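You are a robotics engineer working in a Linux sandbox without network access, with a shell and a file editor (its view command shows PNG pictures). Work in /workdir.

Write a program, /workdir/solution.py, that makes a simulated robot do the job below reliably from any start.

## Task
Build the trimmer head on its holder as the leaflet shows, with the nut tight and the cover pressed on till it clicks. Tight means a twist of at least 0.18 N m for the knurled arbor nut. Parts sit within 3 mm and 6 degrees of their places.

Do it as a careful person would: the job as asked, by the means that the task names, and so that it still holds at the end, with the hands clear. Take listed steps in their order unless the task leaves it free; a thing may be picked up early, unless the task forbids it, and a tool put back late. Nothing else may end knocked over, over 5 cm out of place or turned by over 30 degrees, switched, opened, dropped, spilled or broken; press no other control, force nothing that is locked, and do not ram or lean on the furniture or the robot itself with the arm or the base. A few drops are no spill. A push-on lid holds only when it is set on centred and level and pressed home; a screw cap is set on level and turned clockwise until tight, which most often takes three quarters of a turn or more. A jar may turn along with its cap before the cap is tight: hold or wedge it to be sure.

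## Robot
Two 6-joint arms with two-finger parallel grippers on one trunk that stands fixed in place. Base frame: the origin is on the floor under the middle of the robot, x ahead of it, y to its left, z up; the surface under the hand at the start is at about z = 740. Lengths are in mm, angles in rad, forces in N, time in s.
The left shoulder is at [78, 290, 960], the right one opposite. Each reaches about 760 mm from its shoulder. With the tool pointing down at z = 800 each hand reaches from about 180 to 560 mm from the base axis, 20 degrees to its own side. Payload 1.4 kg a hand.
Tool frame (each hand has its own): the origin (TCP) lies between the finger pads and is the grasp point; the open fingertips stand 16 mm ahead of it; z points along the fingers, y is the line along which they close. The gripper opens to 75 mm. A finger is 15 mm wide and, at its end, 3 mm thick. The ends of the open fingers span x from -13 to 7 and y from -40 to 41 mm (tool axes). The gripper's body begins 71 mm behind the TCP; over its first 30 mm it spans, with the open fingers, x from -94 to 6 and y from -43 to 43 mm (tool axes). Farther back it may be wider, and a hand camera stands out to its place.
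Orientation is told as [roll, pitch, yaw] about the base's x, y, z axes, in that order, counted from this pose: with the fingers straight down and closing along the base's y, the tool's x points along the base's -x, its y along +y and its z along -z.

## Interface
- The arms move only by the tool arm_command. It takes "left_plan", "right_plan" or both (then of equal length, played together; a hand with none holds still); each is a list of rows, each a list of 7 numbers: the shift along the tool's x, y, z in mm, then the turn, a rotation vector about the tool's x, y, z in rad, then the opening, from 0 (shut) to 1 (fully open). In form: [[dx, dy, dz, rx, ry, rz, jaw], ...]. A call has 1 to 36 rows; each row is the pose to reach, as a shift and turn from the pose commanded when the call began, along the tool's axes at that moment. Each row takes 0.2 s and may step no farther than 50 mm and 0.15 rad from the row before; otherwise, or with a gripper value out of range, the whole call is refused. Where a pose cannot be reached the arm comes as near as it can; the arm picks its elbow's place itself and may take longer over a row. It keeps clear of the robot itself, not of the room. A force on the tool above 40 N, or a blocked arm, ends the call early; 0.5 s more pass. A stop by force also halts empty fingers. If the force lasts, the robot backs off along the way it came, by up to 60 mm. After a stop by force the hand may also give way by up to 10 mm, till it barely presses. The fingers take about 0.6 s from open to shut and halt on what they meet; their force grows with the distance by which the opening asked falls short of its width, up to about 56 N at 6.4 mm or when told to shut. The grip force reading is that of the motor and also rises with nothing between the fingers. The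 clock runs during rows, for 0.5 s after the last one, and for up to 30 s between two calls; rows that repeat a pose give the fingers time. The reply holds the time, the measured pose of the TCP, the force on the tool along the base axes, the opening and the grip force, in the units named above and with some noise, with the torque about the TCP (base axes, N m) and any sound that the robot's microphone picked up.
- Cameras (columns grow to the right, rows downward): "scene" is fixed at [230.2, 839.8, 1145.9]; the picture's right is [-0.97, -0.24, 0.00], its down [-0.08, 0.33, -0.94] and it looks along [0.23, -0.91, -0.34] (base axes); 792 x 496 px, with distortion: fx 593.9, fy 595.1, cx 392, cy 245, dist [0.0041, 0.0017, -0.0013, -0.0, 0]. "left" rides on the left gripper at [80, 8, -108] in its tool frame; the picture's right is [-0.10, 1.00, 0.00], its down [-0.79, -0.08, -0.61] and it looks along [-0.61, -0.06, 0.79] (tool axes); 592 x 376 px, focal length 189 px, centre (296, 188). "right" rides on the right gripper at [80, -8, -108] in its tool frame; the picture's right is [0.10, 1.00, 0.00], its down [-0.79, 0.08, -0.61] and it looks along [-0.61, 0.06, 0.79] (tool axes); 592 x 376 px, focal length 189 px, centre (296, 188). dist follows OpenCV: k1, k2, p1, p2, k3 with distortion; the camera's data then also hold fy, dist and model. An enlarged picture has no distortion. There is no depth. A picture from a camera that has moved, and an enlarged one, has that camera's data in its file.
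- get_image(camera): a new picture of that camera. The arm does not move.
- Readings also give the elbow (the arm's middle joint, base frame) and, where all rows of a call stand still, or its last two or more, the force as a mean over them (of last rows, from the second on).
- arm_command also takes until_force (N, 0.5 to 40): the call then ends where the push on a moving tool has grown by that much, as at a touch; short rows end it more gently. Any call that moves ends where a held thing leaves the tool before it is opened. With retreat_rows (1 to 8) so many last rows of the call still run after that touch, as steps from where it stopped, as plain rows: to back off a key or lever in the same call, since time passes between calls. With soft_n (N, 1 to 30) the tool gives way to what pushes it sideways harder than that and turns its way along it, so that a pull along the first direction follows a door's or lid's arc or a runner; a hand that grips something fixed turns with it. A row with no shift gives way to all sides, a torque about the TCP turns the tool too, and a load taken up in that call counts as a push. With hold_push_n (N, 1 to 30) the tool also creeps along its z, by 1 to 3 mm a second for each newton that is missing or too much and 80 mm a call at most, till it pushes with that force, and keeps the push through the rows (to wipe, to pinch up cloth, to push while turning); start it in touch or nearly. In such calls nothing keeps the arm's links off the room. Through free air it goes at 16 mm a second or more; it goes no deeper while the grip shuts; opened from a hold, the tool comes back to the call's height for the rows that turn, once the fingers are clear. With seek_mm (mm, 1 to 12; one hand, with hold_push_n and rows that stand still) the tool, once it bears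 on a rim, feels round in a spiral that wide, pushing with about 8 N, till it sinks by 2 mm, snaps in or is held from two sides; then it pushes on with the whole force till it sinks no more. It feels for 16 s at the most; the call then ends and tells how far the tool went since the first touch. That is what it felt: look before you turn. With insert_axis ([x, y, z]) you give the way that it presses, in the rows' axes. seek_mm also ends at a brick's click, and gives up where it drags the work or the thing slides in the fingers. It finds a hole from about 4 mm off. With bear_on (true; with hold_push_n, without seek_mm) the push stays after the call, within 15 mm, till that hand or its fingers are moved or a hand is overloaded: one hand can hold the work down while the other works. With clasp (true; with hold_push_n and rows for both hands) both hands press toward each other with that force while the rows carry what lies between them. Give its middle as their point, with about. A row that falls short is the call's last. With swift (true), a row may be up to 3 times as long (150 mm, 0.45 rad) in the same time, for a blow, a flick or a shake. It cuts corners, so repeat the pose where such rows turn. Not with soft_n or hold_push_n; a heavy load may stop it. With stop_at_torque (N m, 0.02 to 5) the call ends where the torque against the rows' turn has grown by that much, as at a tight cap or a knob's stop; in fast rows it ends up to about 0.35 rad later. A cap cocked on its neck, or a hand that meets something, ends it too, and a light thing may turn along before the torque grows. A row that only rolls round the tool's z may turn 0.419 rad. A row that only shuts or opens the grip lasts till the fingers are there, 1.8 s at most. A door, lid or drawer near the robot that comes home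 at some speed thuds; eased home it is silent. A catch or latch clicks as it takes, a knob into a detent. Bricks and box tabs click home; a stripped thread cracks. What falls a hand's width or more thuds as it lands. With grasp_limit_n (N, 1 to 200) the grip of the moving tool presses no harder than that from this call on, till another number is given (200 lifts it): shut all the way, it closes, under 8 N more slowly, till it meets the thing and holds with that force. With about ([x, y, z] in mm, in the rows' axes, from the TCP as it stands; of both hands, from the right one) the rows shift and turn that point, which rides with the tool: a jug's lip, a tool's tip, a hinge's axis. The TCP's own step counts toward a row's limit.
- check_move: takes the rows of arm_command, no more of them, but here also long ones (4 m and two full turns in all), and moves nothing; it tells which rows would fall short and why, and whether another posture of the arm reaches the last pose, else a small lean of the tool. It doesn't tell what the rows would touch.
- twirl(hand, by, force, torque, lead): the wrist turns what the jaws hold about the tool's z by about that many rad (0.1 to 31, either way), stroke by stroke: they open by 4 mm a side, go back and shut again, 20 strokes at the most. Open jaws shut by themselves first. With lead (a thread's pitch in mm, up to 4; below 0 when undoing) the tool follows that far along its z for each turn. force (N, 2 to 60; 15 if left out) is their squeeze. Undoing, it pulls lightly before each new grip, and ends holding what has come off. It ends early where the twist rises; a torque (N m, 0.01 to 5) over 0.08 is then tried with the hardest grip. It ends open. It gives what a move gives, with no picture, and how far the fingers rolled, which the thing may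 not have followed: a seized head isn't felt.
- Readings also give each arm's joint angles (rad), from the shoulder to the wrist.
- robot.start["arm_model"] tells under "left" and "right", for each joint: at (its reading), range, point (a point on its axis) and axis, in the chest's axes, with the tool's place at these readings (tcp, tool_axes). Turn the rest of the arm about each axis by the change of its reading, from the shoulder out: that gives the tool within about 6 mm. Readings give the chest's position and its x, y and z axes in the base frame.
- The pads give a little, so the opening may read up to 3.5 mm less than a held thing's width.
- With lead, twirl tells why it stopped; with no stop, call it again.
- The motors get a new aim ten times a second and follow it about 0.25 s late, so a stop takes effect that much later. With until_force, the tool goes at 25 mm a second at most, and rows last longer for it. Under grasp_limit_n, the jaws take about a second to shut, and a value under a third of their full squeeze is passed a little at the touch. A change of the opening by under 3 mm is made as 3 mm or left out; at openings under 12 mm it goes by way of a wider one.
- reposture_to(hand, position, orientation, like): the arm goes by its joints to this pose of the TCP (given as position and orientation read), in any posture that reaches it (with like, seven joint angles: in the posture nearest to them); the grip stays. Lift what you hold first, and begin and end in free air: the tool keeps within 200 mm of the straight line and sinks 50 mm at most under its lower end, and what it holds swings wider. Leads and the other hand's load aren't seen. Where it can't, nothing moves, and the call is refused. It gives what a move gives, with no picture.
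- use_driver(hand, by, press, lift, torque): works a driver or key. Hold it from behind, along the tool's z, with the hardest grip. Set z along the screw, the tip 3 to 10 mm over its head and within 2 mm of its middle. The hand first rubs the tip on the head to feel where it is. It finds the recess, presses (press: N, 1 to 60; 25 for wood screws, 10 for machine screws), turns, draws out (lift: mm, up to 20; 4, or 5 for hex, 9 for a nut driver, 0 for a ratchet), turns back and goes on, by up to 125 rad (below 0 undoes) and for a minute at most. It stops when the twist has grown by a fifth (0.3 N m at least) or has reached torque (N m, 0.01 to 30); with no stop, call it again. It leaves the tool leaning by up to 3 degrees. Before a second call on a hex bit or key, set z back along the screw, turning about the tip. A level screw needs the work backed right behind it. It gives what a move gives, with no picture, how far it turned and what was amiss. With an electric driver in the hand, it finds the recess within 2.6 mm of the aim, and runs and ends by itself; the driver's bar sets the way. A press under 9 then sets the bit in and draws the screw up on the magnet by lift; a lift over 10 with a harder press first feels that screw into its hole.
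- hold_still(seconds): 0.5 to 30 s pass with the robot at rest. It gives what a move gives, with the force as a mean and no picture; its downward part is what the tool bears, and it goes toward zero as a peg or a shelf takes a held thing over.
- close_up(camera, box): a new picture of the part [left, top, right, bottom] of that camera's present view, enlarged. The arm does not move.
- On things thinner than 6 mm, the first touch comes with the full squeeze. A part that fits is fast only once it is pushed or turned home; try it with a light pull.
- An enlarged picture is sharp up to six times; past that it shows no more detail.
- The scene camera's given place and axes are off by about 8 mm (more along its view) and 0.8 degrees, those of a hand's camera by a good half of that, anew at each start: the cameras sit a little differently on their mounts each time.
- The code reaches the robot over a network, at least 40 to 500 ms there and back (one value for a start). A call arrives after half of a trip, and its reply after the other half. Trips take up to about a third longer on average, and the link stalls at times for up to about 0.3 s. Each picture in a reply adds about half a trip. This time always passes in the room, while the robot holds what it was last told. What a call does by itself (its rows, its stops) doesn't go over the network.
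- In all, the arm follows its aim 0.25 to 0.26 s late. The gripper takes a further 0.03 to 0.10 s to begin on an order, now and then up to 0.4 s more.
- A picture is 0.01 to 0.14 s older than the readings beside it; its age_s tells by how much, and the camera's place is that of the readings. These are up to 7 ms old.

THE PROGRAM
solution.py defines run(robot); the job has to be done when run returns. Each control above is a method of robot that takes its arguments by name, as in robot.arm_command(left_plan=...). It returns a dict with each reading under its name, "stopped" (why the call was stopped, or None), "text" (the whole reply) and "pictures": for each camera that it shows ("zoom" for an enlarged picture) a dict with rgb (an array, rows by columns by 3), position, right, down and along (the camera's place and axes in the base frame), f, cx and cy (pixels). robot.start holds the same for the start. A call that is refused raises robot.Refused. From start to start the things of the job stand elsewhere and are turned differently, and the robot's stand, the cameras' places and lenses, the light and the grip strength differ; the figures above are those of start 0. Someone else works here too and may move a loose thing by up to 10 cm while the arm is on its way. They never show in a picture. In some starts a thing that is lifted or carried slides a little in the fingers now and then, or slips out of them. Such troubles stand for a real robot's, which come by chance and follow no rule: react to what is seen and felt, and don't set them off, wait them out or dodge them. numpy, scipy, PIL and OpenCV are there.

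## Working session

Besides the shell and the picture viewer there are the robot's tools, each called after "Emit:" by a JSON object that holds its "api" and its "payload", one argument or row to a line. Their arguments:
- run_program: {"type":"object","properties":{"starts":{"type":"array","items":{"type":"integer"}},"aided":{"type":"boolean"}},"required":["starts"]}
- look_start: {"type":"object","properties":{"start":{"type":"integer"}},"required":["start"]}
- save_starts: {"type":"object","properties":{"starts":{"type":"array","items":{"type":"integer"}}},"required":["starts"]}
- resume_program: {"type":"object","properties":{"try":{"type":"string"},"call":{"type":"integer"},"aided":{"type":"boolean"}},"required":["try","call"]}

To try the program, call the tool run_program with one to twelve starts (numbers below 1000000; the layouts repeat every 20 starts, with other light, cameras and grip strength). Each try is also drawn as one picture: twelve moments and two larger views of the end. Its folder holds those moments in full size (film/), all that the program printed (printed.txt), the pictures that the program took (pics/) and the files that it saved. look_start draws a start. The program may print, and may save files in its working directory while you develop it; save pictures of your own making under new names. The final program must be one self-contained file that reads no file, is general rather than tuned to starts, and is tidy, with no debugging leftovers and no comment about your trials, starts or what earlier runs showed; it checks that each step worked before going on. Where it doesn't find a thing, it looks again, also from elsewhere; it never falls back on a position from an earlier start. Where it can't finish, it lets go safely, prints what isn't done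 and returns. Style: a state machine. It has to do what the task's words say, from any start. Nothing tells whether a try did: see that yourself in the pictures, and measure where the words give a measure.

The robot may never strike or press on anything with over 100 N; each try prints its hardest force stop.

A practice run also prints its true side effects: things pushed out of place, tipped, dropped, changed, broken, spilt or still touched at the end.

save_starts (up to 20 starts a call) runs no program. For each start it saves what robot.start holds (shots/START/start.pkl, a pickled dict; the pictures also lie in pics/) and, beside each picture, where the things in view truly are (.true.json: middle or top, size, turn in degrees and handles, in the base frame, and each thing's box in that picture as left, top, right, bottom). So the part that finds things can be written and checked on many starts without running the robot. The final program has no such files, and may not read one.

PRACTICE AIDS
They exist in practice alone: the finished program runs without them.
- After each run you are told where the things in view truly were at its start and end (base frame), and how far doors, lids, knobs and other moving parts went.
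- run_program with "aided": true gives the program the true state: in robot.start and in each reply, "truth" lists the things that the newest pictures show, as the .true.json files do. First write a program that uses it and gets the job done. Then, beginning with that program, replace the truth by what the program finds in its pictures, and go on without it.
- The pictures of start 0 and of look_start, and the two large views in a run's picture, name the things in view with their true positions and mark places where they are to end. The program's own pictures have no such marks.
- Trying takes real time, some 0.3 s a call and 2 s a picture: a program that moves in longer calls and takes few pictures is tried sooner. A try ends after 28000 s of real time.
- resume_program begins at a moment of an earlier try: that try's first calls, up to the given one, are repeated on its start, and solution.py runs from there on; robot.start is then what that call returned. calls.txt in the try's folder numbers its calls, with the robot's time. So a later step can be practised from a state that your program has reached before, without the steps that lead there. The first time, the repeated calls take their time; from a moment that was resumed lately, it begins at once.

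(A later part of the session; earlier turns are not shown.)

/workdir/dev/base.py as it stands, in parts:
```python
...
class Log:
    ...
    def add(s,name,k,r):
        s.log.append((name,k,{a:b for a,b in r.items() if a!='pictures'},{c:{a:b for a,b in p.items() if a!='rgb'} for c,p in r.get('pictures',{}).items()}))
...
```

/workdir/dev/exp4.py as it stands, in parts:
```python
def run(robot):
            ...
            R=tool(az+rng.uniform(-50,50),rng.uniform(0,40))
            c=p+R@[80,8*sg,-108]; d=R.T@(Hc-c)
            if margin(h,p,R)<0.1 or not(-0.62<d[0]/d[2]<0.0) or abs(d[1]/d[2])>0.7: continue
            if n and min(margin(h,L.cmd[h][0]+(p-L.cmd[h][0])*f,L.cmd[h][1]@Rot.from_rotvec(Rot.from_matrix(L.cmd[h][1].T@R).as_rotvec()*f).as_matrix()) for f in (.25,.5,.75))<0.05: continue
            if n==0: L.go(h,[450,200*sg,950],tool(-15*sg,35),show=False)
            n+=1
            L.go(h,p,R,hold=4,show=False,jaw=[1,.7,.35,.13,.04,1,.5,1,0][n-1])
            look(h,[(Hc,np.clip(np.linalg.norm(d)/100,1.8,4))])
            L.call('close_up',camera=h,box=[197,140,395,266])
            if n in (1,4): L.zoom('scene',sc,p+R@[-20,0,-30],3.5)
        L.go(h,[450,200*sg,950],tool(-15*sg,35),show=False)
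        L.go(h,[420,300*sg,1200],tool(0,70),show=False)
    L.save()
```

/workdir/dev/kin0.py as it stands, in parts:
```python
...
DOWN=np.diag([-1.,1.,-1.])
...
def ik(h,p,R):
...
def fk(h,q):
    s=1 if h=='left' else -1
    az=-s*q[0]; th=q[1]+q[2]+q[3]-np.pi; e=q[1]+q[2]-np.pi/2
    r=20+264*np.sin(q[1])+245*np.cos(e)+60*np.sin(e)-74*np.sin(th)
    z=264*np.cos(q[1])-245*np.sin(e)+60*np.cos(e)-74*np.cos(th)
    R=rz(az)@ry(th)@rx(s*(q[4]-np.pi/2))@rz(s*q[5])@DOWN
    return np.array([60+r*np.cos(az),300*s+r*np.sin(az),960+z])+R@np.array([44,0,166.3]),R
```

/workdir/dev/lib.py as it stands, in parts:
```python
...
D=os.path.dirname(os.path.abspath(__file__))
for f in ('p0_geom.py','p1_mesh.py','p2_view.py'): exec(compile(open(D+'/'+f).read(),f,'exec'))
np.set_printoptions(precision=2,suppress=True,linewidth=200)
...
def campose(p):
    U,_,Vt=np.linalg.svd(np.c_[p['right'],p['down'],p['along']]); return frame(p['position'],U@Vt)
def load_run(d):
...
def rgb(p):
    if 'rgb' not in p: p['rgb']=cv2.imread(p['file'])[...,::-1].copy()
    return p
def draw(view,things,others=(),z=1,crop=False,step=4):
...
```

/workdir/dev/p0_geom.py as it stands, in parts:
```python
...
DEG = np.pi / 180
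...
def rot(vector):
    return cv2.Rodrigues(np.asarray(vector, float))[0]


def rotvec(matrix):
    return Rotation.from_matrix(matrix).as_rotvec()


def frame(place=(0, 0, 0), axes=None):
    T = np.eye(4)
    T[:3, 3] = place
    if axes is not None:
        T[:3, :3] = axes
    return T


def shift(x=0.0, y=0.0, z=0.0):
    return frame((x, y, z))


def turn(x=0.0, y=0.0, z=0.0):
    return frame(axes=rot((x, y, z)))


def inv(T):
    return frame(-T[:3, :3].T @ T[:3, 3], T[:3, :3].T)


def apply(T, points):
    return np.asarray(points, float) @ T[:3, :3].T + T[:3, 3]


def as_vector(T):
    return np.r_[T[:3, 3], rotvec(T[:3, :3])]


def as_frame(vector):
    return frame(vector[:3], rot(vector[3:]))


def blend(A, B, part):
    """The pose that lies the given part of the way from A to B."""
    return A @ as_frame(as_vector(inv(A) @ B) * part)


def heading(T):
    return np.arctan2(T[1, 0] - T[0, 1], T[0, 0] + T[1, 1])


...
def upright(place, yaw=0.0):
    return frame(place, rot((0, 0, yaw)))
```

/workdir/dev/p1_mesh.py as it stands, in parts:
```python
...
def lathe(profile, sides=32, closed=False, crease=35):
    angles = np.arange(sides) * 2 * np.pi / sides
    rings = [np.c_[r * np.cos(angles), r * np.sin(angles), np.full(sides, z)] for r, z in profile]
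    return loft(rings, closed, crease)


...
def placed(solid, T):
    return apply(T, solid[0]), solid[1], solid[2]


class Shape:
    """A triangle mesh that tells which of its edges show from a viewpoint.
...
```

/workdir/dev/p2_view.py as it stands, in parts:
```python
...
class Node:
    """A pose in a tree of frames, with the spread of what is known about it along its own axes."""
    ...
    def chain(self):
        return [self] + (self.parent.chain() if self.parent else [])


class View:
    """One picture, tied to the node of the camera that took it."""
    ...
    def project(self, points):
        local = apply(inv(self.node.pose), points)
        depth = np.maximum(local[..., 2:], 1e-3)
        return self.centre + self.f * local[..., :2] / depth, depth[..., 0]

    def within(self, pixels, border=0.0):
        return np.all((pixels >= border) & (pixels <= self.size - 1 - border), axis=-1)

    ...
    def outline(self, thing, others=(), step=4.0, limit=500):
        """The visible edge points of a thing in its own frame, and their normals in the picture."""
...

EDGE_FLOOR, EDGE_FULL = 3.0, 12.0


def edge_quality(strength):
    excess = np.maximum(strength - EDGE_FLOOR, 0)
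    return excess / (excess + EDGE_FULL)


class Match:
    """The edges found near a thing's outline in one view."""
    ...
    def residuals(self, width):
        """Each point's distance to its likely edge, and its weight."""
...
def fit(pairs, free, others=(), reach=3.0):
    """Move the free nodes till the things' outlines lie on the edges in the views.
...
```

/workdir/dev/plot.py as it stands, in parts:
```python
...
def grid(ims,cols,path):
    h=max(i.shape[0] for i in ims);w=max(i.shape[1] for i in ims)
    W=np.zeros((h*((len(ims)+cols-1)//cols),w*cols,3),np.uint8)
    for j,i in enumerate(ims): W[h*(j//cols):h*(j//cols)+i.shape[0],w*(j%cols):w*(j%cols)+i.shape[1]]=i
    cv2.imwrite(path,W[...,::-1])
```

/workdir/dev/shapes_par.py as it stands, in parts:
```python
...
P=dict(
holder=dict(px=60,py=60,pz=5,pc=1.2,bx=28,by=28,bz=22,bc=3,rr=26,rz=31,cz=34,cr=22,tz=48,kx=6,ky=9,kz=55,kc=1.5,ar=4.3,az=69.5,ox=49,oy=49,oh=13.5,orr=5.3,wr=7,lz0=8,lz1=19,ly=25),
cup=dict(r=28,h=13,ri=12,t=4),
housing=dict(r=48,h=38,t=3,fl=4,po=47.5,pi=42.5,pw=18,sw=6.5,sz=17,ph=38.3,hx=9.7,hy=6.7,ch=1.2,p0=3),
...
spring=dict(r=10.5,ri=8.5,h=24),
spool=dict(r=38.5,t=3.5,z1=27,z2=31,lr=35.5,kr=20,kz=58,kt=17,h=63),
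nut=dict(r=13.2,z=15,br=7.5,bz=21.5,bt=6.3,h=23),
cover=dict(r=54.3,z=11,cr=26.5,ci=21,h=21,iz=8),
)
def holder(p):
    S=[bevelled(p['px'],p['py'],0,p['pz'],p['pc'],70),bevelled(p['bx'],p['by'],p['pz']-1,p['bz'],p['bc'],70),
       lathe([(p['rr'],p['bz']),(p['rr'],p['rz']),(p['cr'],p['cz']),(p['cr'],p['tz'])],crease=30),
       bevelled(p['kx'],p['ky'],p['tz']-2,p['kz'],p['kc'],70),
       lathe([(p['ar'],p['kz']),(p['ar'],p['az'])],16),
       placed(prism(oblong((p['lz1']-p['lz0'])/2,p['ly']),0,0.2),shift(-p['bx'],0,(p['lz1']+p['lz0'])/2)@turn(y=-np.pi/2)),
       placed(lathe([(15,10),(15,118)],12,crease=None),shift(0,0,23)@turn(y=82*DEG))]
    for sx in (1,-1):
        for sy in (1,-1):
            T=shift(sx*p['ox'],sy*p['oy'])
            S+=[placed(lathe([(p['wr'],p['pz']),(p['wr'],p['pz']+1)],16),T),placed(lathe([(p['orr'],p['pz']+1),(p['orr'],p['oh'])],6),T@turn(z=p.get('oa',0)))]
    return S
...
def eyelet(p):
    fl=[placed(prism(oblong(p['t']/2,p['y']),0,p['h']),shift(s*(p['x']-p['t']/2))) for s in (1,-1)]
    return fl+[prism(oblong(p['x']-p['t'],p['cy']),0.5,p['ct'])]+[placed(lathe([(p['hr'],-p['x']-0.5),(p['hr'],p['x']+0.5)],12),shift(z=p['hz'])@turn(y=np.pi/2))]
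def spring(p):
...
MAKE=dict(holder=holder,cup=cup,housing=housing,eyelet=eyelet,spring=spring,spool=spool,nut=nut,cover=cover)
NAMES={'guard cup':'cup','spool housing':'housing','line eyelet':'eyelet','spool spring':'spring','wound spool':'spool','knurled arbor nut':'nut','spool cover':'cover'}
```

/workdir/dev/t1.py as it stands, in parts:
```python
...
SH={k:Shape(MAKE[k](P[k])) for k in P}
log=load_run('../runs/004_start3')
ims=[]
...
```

```bash
cd /workdir/dev; python3 - <<'EOF'
s=open('p2_view.py').read()
s=s.replace('''

EDGE_FLOOR,''','''
    def edge_maps(self, shrink):
        """For eight directions, how much each place of the shrunken picture looks like such an edge."""
        if ("maps", shrink) not in self.levels:
            size = np.round(self.size / shrink).astype(int)
            small = cv2.GaussianBlur(cv2.resize(self.tones, size, interpolation=cv2.INTER_AREA), (0, 0), 0.6)
            gx, gy = (cv2.Sobel(small, -1, *order) / 8 for order in ((1, 0), (0, 1)))
            slopes = [np.linalg.norm(gx * np.cos(a) + gy * np.sin(a), axis=2) for a in np.arange(8) * np.pi / 8]
            maps = [edge_quality(1.4 * (slopes[k] - 1.5 * slopes[k - 4])).astype(np.float32) for k in range(8)]
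            maps = [cv2.GaussianBlur(m, (0, 0), 0.7) - 0.7 * cv2.GaussianBlur(m, (0, 0), 4) for m in maps]
            self.levels["maps", shrink] = np.array(maps), size / self.size
        return self.levels["maps", shrink]


EDGE_FLOOR,''')
s+='''def scan(view, thing, reach, yaws=(0.0,), others=(), grain=1.0):
    """Try the thing at level offsets and turns from its pose; gives the best score and that pose."""
    start, local = thing.pose, thing.local
    scale = view.f / view.project(apply(start, thing.shape.middle))[1]
    maps, factor = view.edge_maps(max(1.0, np.round(grain * scale * 2) / 2))
    steps = np.arange(-reach, reach + grain / 2, grain)
    offsets = np.stack(np.meshgrid(steps, steps, [0.0]), -1).reshape(-1, 3)
    best = (-1.0, start)
    for yaw in yaws:
        pose = frame(start[:3, 3], rot((0, 0, yaw)) @ start[:3, :3])
        thing.local = local @ inv(start) @ pose
        points, normals = view.outline(thing, others, step=2.0, limit=250)
        if len(points) < 8:
            continue
        kinds = np.round(np.arctan2(normals[:, 1], normals[:, 0]) * 8 / np.pi).astype(int) % 8
        pixels = view.project(apply(pose, points) + offsets[:, None])[0]
        u, v = np.moveaxis((np.clip(pixels, 0, view.size - 1) + 0.5) * factor, -1, 0).astype(int)
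        scores = (maps[kinds, v, u] * view.within(pixels)).mean(1)
        if scores.max() > best[0]:
            best = (float(scores.max()), frame(offsets[scores.argmax()]) @ pose)
    thing.local = local
    return best


'''
open('p2_view.py','w').write(s)
s=open('shapes_par.py').read()
s=s.replace("px=60,py=60","px=55,py=65").replace("ox=49,oy=49","ox=45,oy=55").replace("z1=27,z2=31","z1=23,z2=27").replace("kz=58,kt=17,h=63","kz=56,kt=17,h=61").replace("r=13.2,z=15","r=13.3,z=16").replace("ri=12,t=4","ri=12,t=3")
open('shapes_par.py','w').write(s)
EOF
cat > shapefit.py <<'EOF'
from lib import *
import shapes_par as sp
def joint(pairs,free,kinds,Pm,freeze={},others=lambda v,t:(),reaches=(2,1,0.6,0.5),sig=1.0):
    """kinds: thing->kind"""
    names=[(k,a) for k in sorted(set(kinds.values())) for a in Pm[k] if a not in freeze.get(k,())and freeze.get(k)!='all']
    col={n:6*i for i,n in enumerate(free)}; N=6*len(free); P0={n:Pm[n[0]][n[1]] for n in names}
    st=np.r_[np.concatenate([n.spread for n in free])**-2.,np.full(len(names),sig**-2.)]
    verts=lambda k,p:np.concatenate([s[0] for s in sp.MAKE[k](p)])
    for span in reaches:
        SH={k:Shape(sp.MAKE[k](Pm[k])) for k in set(kinds.values())}
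        for t,k in kinds.items(): t.shape=SH[k]
        spans=[np.clip(span*v.f/v.project(apply(t.pose,t.shape.middle))[1],2.5,60) for v,t in pairs]
        ms=[Match(v,t,others(v,t),1.3*px) for (v,t),px in zip(pairs,spans)]
        dV={(k,a):(verts(k,{**Pm[k],a:Pm[k][a]+0.01})-SH[k].vertices)/0.01 for k,a in names}
        for part in (0.6,0.5,0.4,0.3,0.25,0.25):
            V={k:verts(k,Pm[k]) for k in SH}
            A=np.diag(st); b=-st*np.r_[np.concatenate([as_vector(inv(n.prior)@n.local) for n in free]),[Pm[k][a]-P0[k,a] for k,a in names]]
            for m,px in zip(ms,spans):
                if not len(m.points): m.support=np.zeros(1); continue
                k=kinds[m.thing]; e,t=m.source
                m.points=V[k][e[:,0]]*(1-t)+V[k][e[:,1]]*t
                width=max(px*part,0.7); g,w=m.residuals(width); w=w/(width**2*(2+w.sum()/100))
                s=m.slopes(); idx=[];Js=[]
                for sign,end in ((1,m.thing),(-1,m.view.node)):
                    for n in end.chain():
                        if n in col:
                            T=n.pose; Js.append(sign*np.c_[s@T[:3,:3],np.cross(m.world-T[:3,3],s)@T[:3,:3]]); idx+=list(range(col[n],col[n]+6))
                so=s@m.thing.pose[:3,:3]
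                for i,(kk,a) in enumerate(names):
                    if kk==k: d=dV[kk,a]; Js.append(np.sum(so*(d[e[:,0]]*(1-t)+d[e[:,1]]*t),1)[:,None]); idx.append(N+i)
                J=np.concatenate(Js,1); idx=np.array(idx)
                np.add.at(A,(idx[:,None],idx[None]),J.T@(J*w[:,None])); np.add.at(b,idx,J.T@(g*w))
            C=np.linalg.inv(A); x=C@b
            for n,k in col.items(): n.local=n.local@as_frame(x[k:k+6])
            for i,(k,a) in enumerate(names): Pm[k][a]=float(Pm[k][a]+x[N+i])
    SH={k:Shape(sp.MAKE[k](Pm[k])) for k in set(kinds.values())}
    for t,k in kinds.items(): t.shape=SH[k]
    for k in SH: print(k,' '.join('%s=%.2f(%d)'%(a,Pm[k][a],100*np.sqrt(C[N+i,N+i])) for i,(kk,a) in enumerate(names) if kk==k),'sup %.2f'%np.mean([m.support.mean() for m in ms if kinds[m.thing]==k]))
def tile(ims,cols,w,h,path='/tmp/a.png'):
    grid([cv2.resize(i,None,fx=min(w/i.shape[1],h/i.shape[0]),fy=min(w/i.shape[1],h/i.shape[0]),interpolation=cv2.INTER_AREA) for i in ims],cols,path)
EOF
cat > t2.py <<'EOF'
from shapefit import *
P=sp.P
SH={k:Shape(sp.MAKE[k](P[k])) for k in P}
pairs=[];free=[];kinds={};HP=[];RUN={}
for d in ['007_start5','007_start9','007_start18','007_start19','004_start3','004_start14','004_start16']:
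    log=load_run('../runs/'+d)
    truth=log[0][2]['truth']
    cam=Node(campose(log[0][3]['scene']),[8,8,12,.8,.8,.8])
    zs=[e[3]['zoom'] for e in log if e[0]=='close_up' and e[1]['camera']=='scene']
    things=[Node(upright(t['centre'][:2]+[740],t['yaw']*DEG),[.3,.3,0,0,0,.3],shape=SH[sp.NAMES[t['name']]]) for t in truth]
    pp=[(View(rgb(z),cam),t) for z,t in zip(zs,things)]
    sup=fit(pp,[cam]+things,reach=20)
    H=Node(upright([548,-8,740]),[30,30,0,0,0,20],shape=SH['holder'])
    v=View(rgb(zs[8]),cam)
    s,T=scan(v,H,50,np.arange(-20,21,3)*DEG,grain=1.5); H.local=T
    fit([(v,H)],[H],reach=3)
    print(d,np.array(sup),as_vector(inv(cam.prior)@cam.local)/np.repeat([1,DEG],3),s,H.pose[:2,3],heading(H.pose)/DEG)
    pairs+=pp+[(v,H)]; free+=[cam,H]+things; kinds[H]='holder'; HP.append((v,H))
    for t,n in zip(truth,things): kinds[n]=sp.NAMES[t['name']]
    RUN[d]=(cam,H,things)
joint(pairs,free,kinds,P,reaches=(3,2,1,1,0.6,0.5))
pickle.dump((P,{d:(c.pose,H.pose,[t.pose for t in th]) for d,(c,H,th) in RUN.items()}),open('fit1.pkl','wb'))
tile([draw(v,[t],crop=True,z=2) for v,t in [HP[0],HP[1]]]+[draw(v,[t],crop=True,z=2) for v,t in pairs[:18] if kinds[t]=='housing'],2,790,560)
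EOF
time python3 t2.py
```

```text
007_start5 [0.45 0.49 0.37 0.38 0.26 0.45 0.25 0.23] [ -5.02 -11.29  -5.84   0.44   0.29   1.29] 0.21123817563056946 [551.04   1.53] 0.7518818296109279
007_start9 [0.41 0.36 0.3  0.28 0.23 0.39 0.28 0.34] [-1.47 -3.83  6.99  0.06  0.59  0.12] 0.2207583785057068 [550.92  -1.67] 0.036329465332883566
007_start18 [0.49 0.4  0.31 0.43 0.26 0.4  0.37 0.38] [-0.44  0.83 13.91 -0.28  0.19 -0.2 ] 0.21081246435642242 [550.42  -0.86] -0.05081127573890375
007_start19 [0.52 0.51 0.32 0.35 0.33 0.44 0.35 0.29] [ 1.73  1.81 -0.02 -0.42  0.39 -0.57] 0.19701255857944489 [550.26   1.31] 0.18561047547312604
004_start3 [0.52 0.36 0.23 0.37 0.27 0.32 0.34 0.18] [ -1.46   1.93 -10.75  -0.28   0.22   0.19] 0.20571637153625488 [551.52  -2.88] 1.848336855668364
004_start14 [0.36 0.04 0.21 0.33 0.27 0.37 0.26 0.25] [-6.48 -0.24 11.81 -0.34 -0.09 -0.71] 0.20695030689239502 [550.96   1.41] 0.5410538133908952
004_start16 [0.51 0.49 0.32 0.29 0.32 0.32 0.26 0.27] [ 0.23  0.41  7.06 -0.1  -0.81  0.37] 0.19046036899089813 [552.     2.07] 0.11536854301822165
spool r=38.49(2) t=3.29(6) z1=22.94(4) z2=25.95(4) lr=34.57(5) kr=20.03(2) kz=53.89(21) kt=17.02(3) h=59.95(5) sup 0.56
spring r=10.61(1) ri=10.39(3) h=21.44(3) sup 0.31
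eyelet x=4.13(2) y=10.11(1) h=21.51(3) t=0.39(3) cy=5.11(4) ct=21.43(3) hr=2.70(3) hz=10.24(5) sup 0.39
nut r=13.68(1) z=15.94(3) br=7.82(3) bz=21.27(16) bt=6.75(3) h=22.96(4) sup 0.53
cup r=28.01(1) h=12.99(3) ri=12.12(2) t=3.04(4) sup 0.49
cover r=54.53(3) z=9.89(4) cr=27.00(3) ci=20.93(4) h=20.90(4) iz=6.93(8) sup 0.56
holder px=55.03(10) py=64.95(17) pz=5.57(13) pc=1.23(17) bx=28.11(7) by=31.28(24) bz=23.75(12) bc=2.65(15) rr=25.92(7) rz=31.64(12) cz=34.75(12) cr=21.99(5) tz=47.73(10) kx=6.76(24) ky=9.98(45) kz=54.63(18) kc=1.43(35) ar=4.10(9) az=68.77(15) ox=44.01(6) oy=54.03(8) oh=12.80(13) orr=5.38(8) wr=6.74(7) lz0=9.05(16) lz1=20.06(14) ly=27.80(21) sup 0.54
housing r=48.08(3) h=37.86(5) t=3.04(3) fl=3.84(12) po=47.49(5) pi=42.55(6) pw=17.43(4) sw=6.38(4) sz=15.66(6) ph=37.70(8) hx=9.86(12) hy=6.82(10) ch=0.97(12) p0=0.23(10) sup 0.46
real	0m12.601s
user	0m17.680s
sys	0m1.341s
```

View /tmp/a.png

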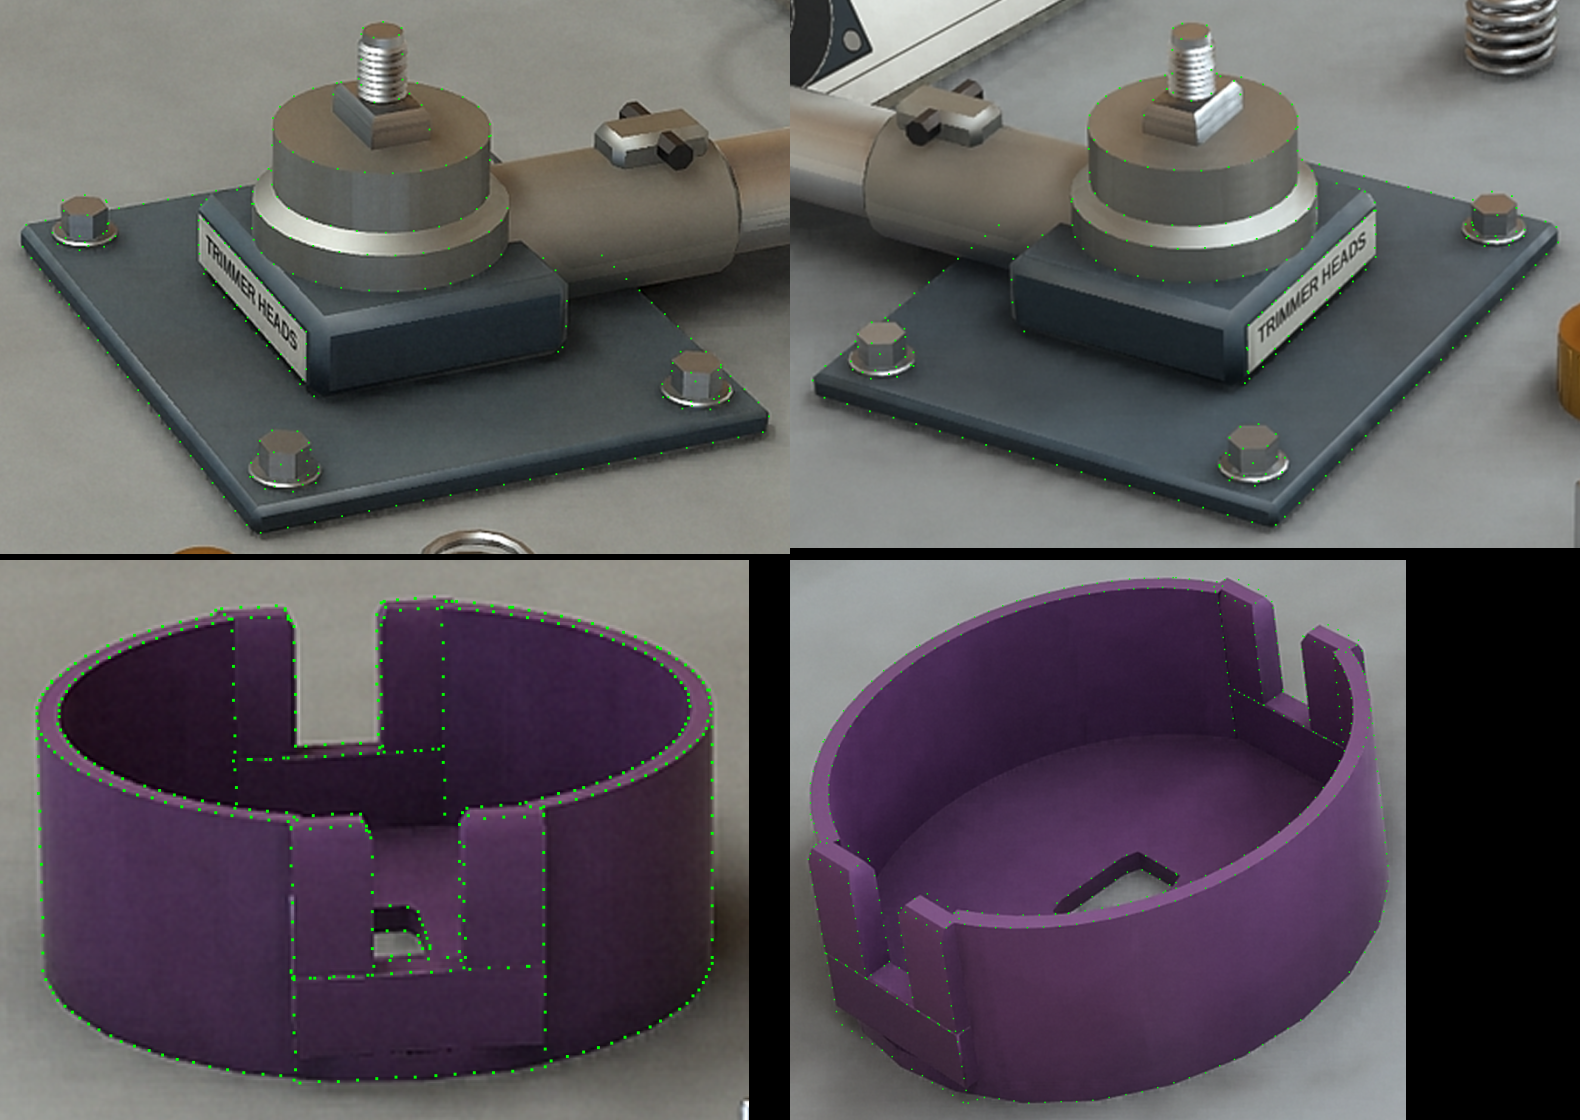

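```bash
cd /workdir/dev; python3 - <<'EOF'
s=open('shapes_par.py').read()
a=s.index('P=dict(');b=s.index('def holder')
s=s[:a]+'''P=dict(
holder=dict(px=55,py=65,pz=6,pc=1.2,bx=28,by=32,bz=24,bc=3,rr=26,rz=32,cz=35,cr=22,tz=48,kx=6.5,ky=9.5,kz=55,kc=1.5,ar=4.1,az=69,ox=44,oy=54,oh=13,orr=5.4,wr=6.75,lz0=9.3,lz1=20.3,ly=28),
cup=dict(r=28,h=13,ri=12,t=3),
housing=dict(r=48,h=38,t=3,fl=4,po=47.5,pi=42.5,pw=17.4,sw=6.4,sz=16,ph=38,hx=10,hy=7,ch=1,p0=3),
eyelet=dict(x=4.3,y=10,h=21.5,t=1.3,cy=5.8,ct=21.5,hr=2.7,hz=10.3,bo=0.7),
spring=dict(r=10.6,ri=8.5,h=22.5),
spool=dict(r=38.5,t=3,z1=23,z2=26,lr=34.6,kr=20,kz=54,kt=17,h=60),
nut=dict(r=13.6,z=16,br=7.8,bz=21.5,bt=6.75,h=23),
cover=dict(r=54.5,z=10,cr=27,ci=21,h=21,iz=7),
)
'''+s[b:]
s=s.replace("placed(lathe([(15,10),(15,118)],12,crease=None),shift(0,0,23)@turn(y=82*DEG))","placed(lathe([(17,10),(17,80),(14,80),(14,118)],12,crease=None),shift(0,0,22)@turn(y=82*DEG))")
s=s.replace("(p['hr'],-p['x']-0.5),(p['hr'],p['x']+0.5)","(p['hr'],-p['x']-p['bo']),(p['hr'],p['x']+p['bo'])")
open('shapes_par.py','w').write(s)
EOF
cat > t3.py <<'EOF'
from shapefit import *
P=sp.P
SH={k:Shape(sp.MAKE[k](P[k])) for k in P}
_,RUN=pickle.load(open('fit1.pkl','rb'))
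pairs=[];free=[];kinds={};REC=[]
for d in ['007_start5','007_start9','007_start18','007_start19','004_start3','004_start14','004_start16']:
    log=load_run('../runs/'+d)
    truth=log[0][2]['truth']
    cam=Node(campose(log[0][3]['scene']),[8,8,12,.8,.8,.8]); cam.local=RUN[d][0]
    zs=[e[3]['zoom'] for e in log if e[0]=='close_up' and e[1]['camera']=='scene']
    things=[Node(upright(t['centre'][:2]+[740],t['yaw']*DEG),[.3,.3,0,0,0,.3],shape=SH[sp.NAMES[t['name']]]) for t in truth]
    for t,T in zip(things,RUN[d][2]): t.local=T
    H=Node(RUN[d][1],[30,30,0,0,0,20],shape=SH['holder'])
    pp=[(View(rgb(z),cam),t) for z,t in zip(zs,things+[H])]
    sup=fit(pp,[cam,H]+things,reach=1)
    pairs+=[p for p,s in zip(pp,sup) if s>0.15]; free+=[cam,H]+things; kinds[H]='holder'
    for t,n in zip(truth,things): kinds[n]=sp.NAMES[t['name']]
    for i,(name,kw,r,pics) in enumerate(log):
        if 'left_position' in r: last=r
        if name=='get_image' and kw['camera']!='scene':
            h=kw['camera']; c=Node(campose(pics[h]),[20,20,20,4,4,4])
            wide=View(rgb(pics[h]),c); zz=[]
            j=i+1
            while log[j][0]=='close_up' and log[j][1]['camera']==h: zz.append(View(rgb(log[j][3]['zoom']),c)); j+=1
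            inview=lambda v,t: v.within(v.project(apply(t.pose,t.shape.middle))[0],20) and v.project(apply(t.pose,t.shape.middle))[1]>0
            tgt=H if d.startswith('007') or len(zz)==2 else min(things,key=lambda t:np.linalg.norm(zz[0].project(apply(t.pose,t.shape.middle))[0]-zz[0].size/2))
            s,T=scan(wide,tgt,36,np.arange(-6,7,3)*DEG if tgt is H else [0],grain=1.5)
            c.local=tgt.pose@inv(T)@c.local
            free_px=lambda t: (lambda u: u[1]<165 or abs(u[0]-296)>150)(wide.project(apply(t.pose,t.shape.middle))[0])
            wp=[(wide,t) for t in things+[H] if inview(wide,t) and (free_px(t) or t is tgt)]
            fit(wp,[c],reach=10)
            zp=[(v,t) for v in zz[:1 if d.startswith('007') else 2] for t in things+[H] if inview(v,t) and (free_px(t) or t is tgt)]
            sup=fit(wp+zp,[c],reach=2)
            if np.mean(sup)<0.2: print('bad',d,i,np.array(sup)); continue
            pairs+=[p for p,s in zip(zp,sup[len(wp):]) if s>0.2]+[p for p,s in zip(wp,sup) if s>0.2 and kinds[p[1]] not in('eyelet','spring','nut')]; free.append(c)
            REC.append((d,h,i,last,c,zz))
print(len(pairs),len(free))
joint(pairs,free,kinds,P,reaches=(1,0.6,0.5),sig=0.5)
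pickle.dump([(d,h,i,last,c.prior,c.pose) for d,h,i,last,c,zz in REC],open('cams.pkl','wb'))
pickle.dump({d:cam.pose for d,cam in zip(RUN,[n for n in free if n.spread[0]==8])},open('scenecams.pkl','wb'))
big=lambda k,n:sorted([(v,t) for v,t in pairs if kinds[t]==k],key=lambda p:p[0].project(apply(p[1].pose,p[1].shape.middle))[1]/p[0].f)[:n]
tile([draw(v,[t],crop=True,z=4,step=3) for v,t in big('eyelet',8)+big('spring',4)],4,395,380)
EOF
time python3 t3.py
```

```text
bad 007_start5 20 [0.32 0.12 0.14 0.09 0.09 0.13 0.35 0.1  0.07 0.21]
bad 007_start5 69 [0.07 0.01 0.29 0.2 ]
bad 007_start5 86 [0.05 0.07 0.01 0.04 0.09 0.05 0.04 0.11 0.2  0.01 0.04 0.1 ]
bad 007_start18 37 [0.1  0.07 0.29 0.15 0.23]
bad 004_start14 42 [0.04 0.08 0.1  0.46 0.08 0.04]
515 179
spring r=10.65(1) ri=8.62(2) h=22.48(2) sup 0.35
cup r=28.03(1) h=12.92(2) ri=12.04(1) t=2.88(4) sup 0.57
nut r=13.65(1) z=15.91(2) br=7.84(2) bz=21.56(9) bt=6.74(2) h=22.92(3) sup 0.52
eyelet x=4.59(1) y=9.82(1) h=20.86(2) t=1.65(1) cy=5.72(2) ct=20.78(3) hr=2.64(2) hz=10.42(4) bo=0.65(3) sup 0.38
cover r=54.48(2) z=9.78(3) cr=26.97(2) ci=20.89(3) h=20.85(3) iz=6.94(7) sup 0.59
holder px=55.02(2) py=64.95(2) pz=6.04(3) pc=1.56(3) bx=28.20(2) by=32.13(2) bz=24.17(3) bc=3.67(4) rr=26.06(1) rz=31.85(3) cz=35.10(3) cr=21.97(1) tz=47.90(3) kx=6.85(9) ky=9.76(7) kz=54.32(6) kc=1.00(14) ar=4.02(2) az=68.92(5) ox=44.04(2) oy=54.02(2) oh=13.02(3) orr=5.22(1) wr=6.88(1) lz0=9.19(4) lz1=20.42(4) ly=28.15(3) sup 0.51
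spool r=38.45(2) t=3.10(5) z1=22.92(4) z2=25.90(3) lr=34.73(3) kr=20.06(2) kz=53.90(16) kt=17.02(3) h=59.94(4) sup 0.59
housing r=48.03(2) h=37.83(4) t=3.01(3) fl=3.79(11) po=47.46(4) pi=42.63(4) pw=17.46(4) sw=6.42(4) sz=15.46(5) ph=37.73(6) hx=9.89(8) hy=6.82(7) ch=1.01(9) p0=1.09(12) sup 0.47
real	0m46.510s
user	0m57.297s
sys	0m3.223s
```

View /tmp/a.png

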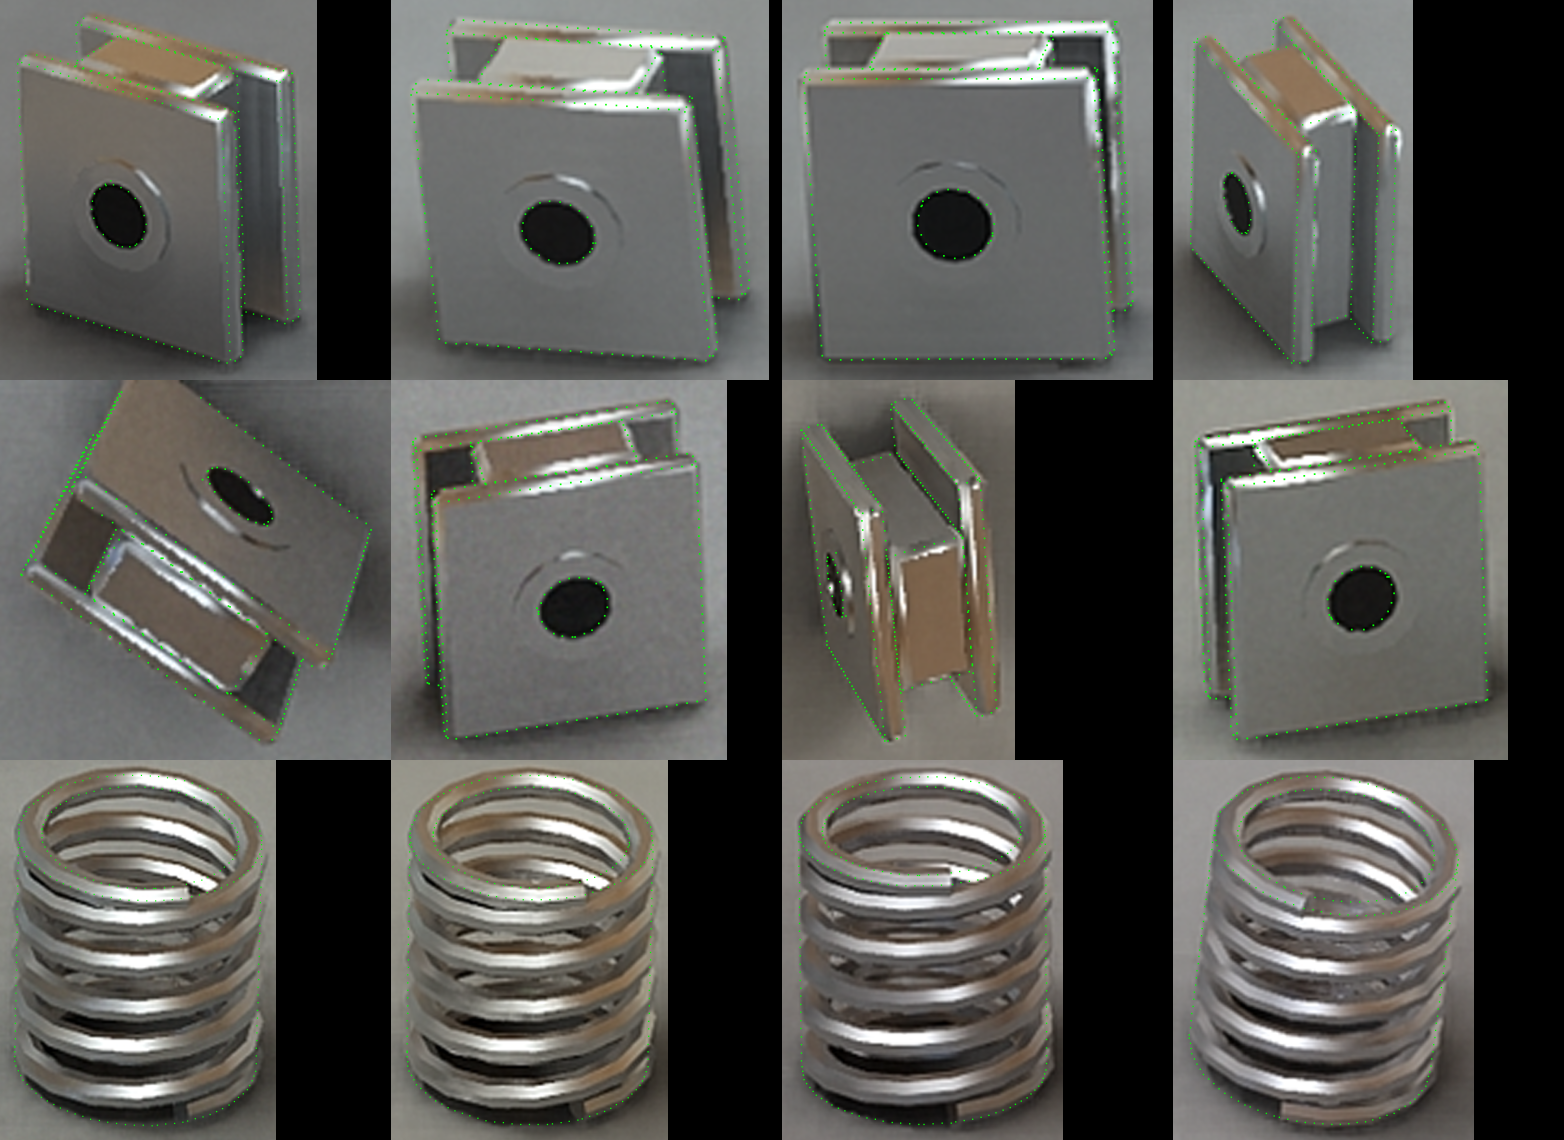

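```bash
cd /workdir/dev; cat > t4.py <<'EOF'
from lib import *
import kin0
from scipy.optimize import least_squares
R=pickle.load(open('cams.pkl','rb'))
def tcp(r,h): return frame(r[h+'_position'],Rotation.from_euler('xyz',r[h+'_orientation']).as_matrix()@DOWN)
FK=lambda h,q: frame(*kin0.fk(h,q))
def grav(h,q):
    # potential of point masses
    def U(q):
        e=q[1]+q[2]-np.pi/2
        z1=264*np.cos(q[1]); z2=z1-245*np.sin(e)+60*np.cos(e)
        T=FK(h,q)
        return 9.81e-3*(1.4*z1*0.5+0.9*(z1+z2)/2+0.5*z2+1.0*(apply(T,[-40,0,-110])[2]))
    return np.array([(U(q+np.eye(6)[j]*1e-4)-U(q-np.eye(6)[j]*1e-4))/2e-4 for j in range(6)])
for d in sorted({r[0] for r in R}):
  for h in ('left','right'):
    rs=[r for r in R if r[0]==d and r[1]==h]
    if not d.startswith('007'): continue
    Q=[kin0.ik(h,tcp(r[3],h)[:3,3],tcp(r[3],h)[:3,:3]) for r in rs]
    M=inv(tcp(rs[0][3],h))@rs[0][4]
    G=[grav(h,q) for q in Q]
    def res(x,full=False):
        out=[]
        for r,q,g in zip(rs,Q,G):
            T=FK(h,q+x[:6]-np.r_[0,x[12:17]]*g)@M@as_frame(x[6:12])
            e=(r[5]@inv(M))[:3,3]-(T@inv(M))[:3,3]
            out.append(np.r_[e,rotvec(r[5][:3,:3]@T[:3,:3].T)/DEG])
        if full: return np.array(out)
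        return np.r_[(np.array(out)/[.5,.5,.5,.15,.15,.15]).ravel(),x[:6]/0.03,x[6:9]/4,x[9:12]/0.01,x[12:14]/0.004,x[14:17]/0.03]
    s=least_squares(res,np.zeros(17),loss='soft_l1')
    print(d,h,'raw mean',res(0*s.x,1).mean(0),'sd',res(0*s.x,1).std(0)); print('   off',s.x[:6]/DEG,'mount',s.x[6:9],s.x[9:12]/DEG,'comp',s.x[12:]/DEG,'rms',res(s.x,1).std(0))
    if d=='007_start9': print(res(s.x,1))
print(M,G[0])
EOF
python3 t4.py
```

```text
007_start18 left raw mean [-2.18  5.71 -0.48  1.64 -1.24 -3.31] sd [4.59 1.52 1.06 0.5  0.79 0.34]
   off [ 0.24  0.24  0.68 -0.29  0.73 -3.6 ] mount [ 1.93 -2.94 -5.16] [-0.38 -0.01  0.11] comp [-0.03 -0.06 -0.29  1.01 -0.01] rms [1.01 0.91 0.95 0.12 0.1  0.19]
007_start18 right raw mean [ 4.95 -5.48 -2.62 -2.12  0.05 -1.63] sd [1.65 2.21 0.91 0.37 0.42 0.31]
   off [0.32 0.03 0.4  0.1  2.06 0.62] mount [-4.17  2.62  3.6 ] [ 0.53 -0.53 -0.07] comp [ 0.01 -0.03  0.24  0.31 -0.01] rms [0.55 1.43 0.58 0.13 0.07 0.16]
007_start19 left raw mean [-7.52  2.76  2.27 -1.65 -1.29  2.34] sd [1.64 4.41 0.58 0.31 0.74 0.19]
   off [ 0.42 -4.66  2.49 -2.58  0.62  2.81] mount [-0.08 -8.64 -5.15] [-0.43  0.13 -0.12] comp [0.22 0.05 0.77 0.09 0.  ] rms [0.31 1.   0.41 0.14 0.2  0.14]
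007_start19 right raw mean [ 2.06  1.41  4.    0.5  -1.13 -0.97] sd [0.61 1.4  1.79 0.14 0.08 0.19]
   off [ 0.07 -3.25  0.11 -0.78  0.16  0.85] mount [-0.34 -3.03  3.64] [-0.18 -0.31 -0.08] comp [0.19 0.05 1.88 0.57 0.01] rms [0.34 1.12 0.55 0.1  0.15 0.19]
007_start5 left raw mean [-7.78  6.8  -1.41  2.72  0.65 -2.41] sd [1.82 3.86 1.4  0.25 0.77 0.28]
   off [ 0.01  0.78 -0.68  1.42  0.59 -2.87] mount [-3.45 -0.82 -7.65] [ 0.78 -0.11  0.3 ] comp [-0.02 -0.03  0.25 -0.4   0.01] rms [0.97 1.13 0.41 0.1  0.09 0.19]
007_start5 right raw mean [  9.03  -6.67 -13.56  -1.14   3.72   0.1 ] sd [4.47 5.67 1.46 0.61 0.24 0.24]
   off [-1.22  2.86 -2.12  3.97 -0.61 -0.81] mount [-0.85  2.21 16.75] [-0.03  0.58  0.27] comp [-0.05 -0.18  1.35  0.79  0.01] rms [1.21 2.84 1.32 0.16 0.18 0.15]
007_start9 left raw mean [ 6.44 -1.03 -3.79  0.04 -0.76  1.22] sd [1.39 3.53 1.5  0.23 0.2  0.17]
   off [ 0.29 -1.87  1.1  -0.95  0.55  0.81] mount [ 3.46 -3.68  8.98] [0.22 0.63 0.08] comp [ 0.09 -0.02  0.27  0.96  0.  ] rms [0.75 0.99 0.25 0.11 0.1  0.15]
[[ 0.52  1.62  0.32 -0.04 -0.02  0.14]
 [-0.75 -0.13  0.1   0.07 -0.09 -0.05]
 [ 0.27  1.7  -0.07  0.   -0.   -0.01]
 [-0.95 -0.99  0.12 -0.04 -0.09 -0.04]
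 [-0.13 -1.23  0.42 -0.03  0.16 -0.31]
 [ 0.5   0.76 -0.05  0.05  0.07  0.2 ]
 [-1.02 -0.6  -0.29 -0.04 -0.22  0.01]
 [-0.55 -0.08 -0.37 -0.28 -0.05 -0.11]
 [ 1.33  0.29 -0.19  0.11  0.05  0.2 ]]
007_start9 right raw mean [ 5.33  2.95 -0.29 -0.51 -1.79  0.99] sd [0.95 3.24 1.84 0.28 0.56 0.26]
   off [ 0.22 -1.87  1.4  -1.74  0.2  -1.21] mount [-0.62  0.01  6.33] [ 0.25 -0.49 -0.56] comp [0.07 0.   0.39 2.05 0.  ] rms [0.47 1.47 0.79 0.19 0.05 0.2 ]
[[ 0.06 -0.56  0.57  0.13 -0.1  -0.19]
 [ 0.44 -1.04  0.35 -0.35 -0.03  0.04]
 [-0.29  1.7  -2.04 -0.31 -0.08 -0.37]
 [-0.56  1.89  0.08  0.13 -0.01  0.32]
 [-0.06 -2.88 -0.36  0.14 -0.04 -0.2 ]
 [ 0.21 -0.69 -0.04 -0.11  0.03  0.06]
 [-0.76  1.56  0.26  0.17 -0.05  0.1 ]
 [ 0.79  0.03 -1.11 -0.17 -0.08 -0.14]
 [-0.44  0.74  0.2   0.04  0.07  0.17]]
[[   0.1    -0.79   -0.61   79.15]
 [   1.      0.08    0.06   -6.25]
 [   0.     -0.61    0.79 -108.21]
 [   0.      0.      0.      1.  ]] [  0.   -11.18  -5.3   -0.48  -0.11  -0.  ]
```

```bash
cd /workdir/dev; cat > t5.py <<'EOF'
exec(open('t4.py').read().split('for d in sorted')[0])
allr=[]
for d in sorted({r[0] for r in R}):
  if not d.startswith('007'): continue
  log=pickle.load(open(f'../runs/{d}/log.pkl','rb'))
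  for h in ('left','right'):
    rs=[r for r in R if r[0]==d and r[1]==h]
    qq=lambda r:kin0.ik(h,tcp(r,h)[:3,3],tcp(r,h)[:3,:3])
    Q=[qq(r[3]) for r in rs]
    S=[]
    for r in rs:
        mv=[e[2] for e in log[:r[2]] if e[0]=='arm_command']
        A,B=tcp(mv[-2],h),tcp(mv[-1],h); C=frame(A[:3,3]*0.15+B[:3,3]*0.85,blend(A,B,0.85)[:3,:3])
        S.append(np.clip((qq(mv[-1])-kin0.ik(h,C[:3,3],C[:3,:3]))/0.004,-1,1))
    M=inv(tcp(rs[0][3],h))@rs[0][4]
    G=[grav(h,q) for q in Q]
    def res(x,full=False):
        out=[]
        for r,q,g,s in zip(rs,Q,G,S):
            T=FK(h,q+x[:6]-np.r_[0,x[12:17]]*g-x[17:23]*s)@M@as_frame(x[6:12])
            e=(r[5]@inv(M))[:3,3]-(T@inv(M))[:3,3]
            out.append(np.r_[e,rotvec(r[5][:3,:3]@T[:3,:3].T)/DEG])
        if full: return np.array(out)
        return np.r_[(np.array(out)/[.3,.3,.3,.08,.08,.08]).ravel(),x[:6]/0.03,x[6:9]/6,x[9:12]/0.01,x[12:14]/0.003,x[14:17]/0.03,x[17:]/0.004]
    s=least_squares(res,np.zeros(23),loss='soft_l1')
    print(d,h,'off',s.x[:6]/DEG,'comp',s.x[12:17]/DEG,'bl',s.x[17:]*1e3,'rms',res(s.x,1).std(0))
EOF
python3 t5.py; cd ..; d=runs/007_start9/pics; ls $d | grep png | sed -n '14,45p' | tr '\n' ' '
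```

```text
007_start18 left off [ 0.29  0.02  0.64 -0.36  0.72 -3.53] comp [-0.01 -0.05 -0.07  1.26 -0.03] bl [ 2.61  0.86 -0.35 -0.11 -0.72  0.18] rms [0.6  0.48 0.98 0.12 0.08 0.15]
007_start18 right off [ 0.42  0.38 -0.2   0.01  2.09  0.72] comp [ 0.    0.05  0.08  0.5  -0.02] bl [ 3.06  1.41  1.1   0.6  -0.35  2.18] rms [0.44 0.51 0.34 0.11 0.08 0.09]
007_start19 left off [ 0.48 -4.91  2.92 -2.98  0.68  2.89] comp [ 0.25  0.03  0.46  0.   -0.01] bl [ 1.53  2.67  2.36  1.23 -1.36  2.21] rms [0.26 0.81 0.38 0.14 0.17 0.09]
007_start19 right off [ 0.22 -3.62  0.54 -0.79  0.21  0.9 ] comp [ 0.21 -0.01  1.98  0.85 -0.01] bl [2.51 2.83 4.23 3.04 0.68 1.86] rms [0.52 0.4  0.53 0.07 0.14 0.05]
007_start5 left off [ 0.02  0.97 -0.61  1.47  0.63 -2.94] comp [-0.01 -0.07  0.04 -0.54  0.02] bl [ 2.67  0.08 -1.31 -0.71  2.68  1.16] rms [0.59 0.31 0.42 0.08 0.07 0.05]
007_start5 right off [-1.4   3.19 -1.54  3.19 -0.18 -0.51] comp [-0.07 -0.16  1.23  2.07  0.02] bl [ 3.73  2.47  7.33 -1.09 -0.39  2.29] rms [0.6  1.45 1.33 0.19 0.11 0.18]
007_start9 left off [ 0.28 -1.82  0.87 -0.73  0.53  0.86] comp [ 0.09 -0.01  0.42  0.93  0.  ] bl [2.51 1.51 1.38 0.31 1.98 0.39] rms [0.16 0.45 0.28 0.13 0.07 0.07]
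007_start9 right off [ 0.29 -2.26  1.65 -1.48  0.23 -1.17] comp [ 0.09 -0.03  0.65  1.61  0.  ] bl [ 2.18  0.01 -0.37 -0.47  3.53 -0.42] rms [0.19 0.91 0.77 0.17 0.05 0.15]
017_left.png 018_zoom.png 019_zoom.png 020_zoom.png 023_left.png 024_zoom.png 025_zoom.png 027_left.png 028_zoom.png 029_zoom.png 032_left.png 033_zoom.png 034_zoom.png 035_zoom.png 037_left.png 038_zoom.png 039_zoom.png 042_left.png 043_zoom.png 044_zoom.png 046_left.png 047_zoom.png 048_zoom.png 051_left.png 052_zoom.png 053_zoom.png 056_left.png 057_zoom.png 058_zoom.png 065_right.png 066_zoom.png 067_zoom.png 
```

```bash
cd /workdir; d=runs/007_start9/pics; python3 - <<'EOF'
import cv2,numpy as np,sys
sys.path.insert(0,'dev')
from plot import grid
g=lambda f:(255*(cv2.imread(f)[...,::-1]/255.)**0.6).astype(np.uint8)
d='runs/007_start9/pics/'
grid([g(d+'020_zoom.png'),g('runs/007_start19/pics/'+sorted(f for f in __import__('os').listdir('runs/007_start19/pics') if f.endswith('zoom.png'))[11]),cv2.resize(g(d+'019_zoom.png'),(792,503)),cv2.resize(g(d+'034_zoom.png'),(792,503)),g(d+'035_zoom.png'),cv2.resize(g(d+'029_zoom.png'),(792,503))],2,'/tmp/a.png')
EOF
```

```text
(no output)
```

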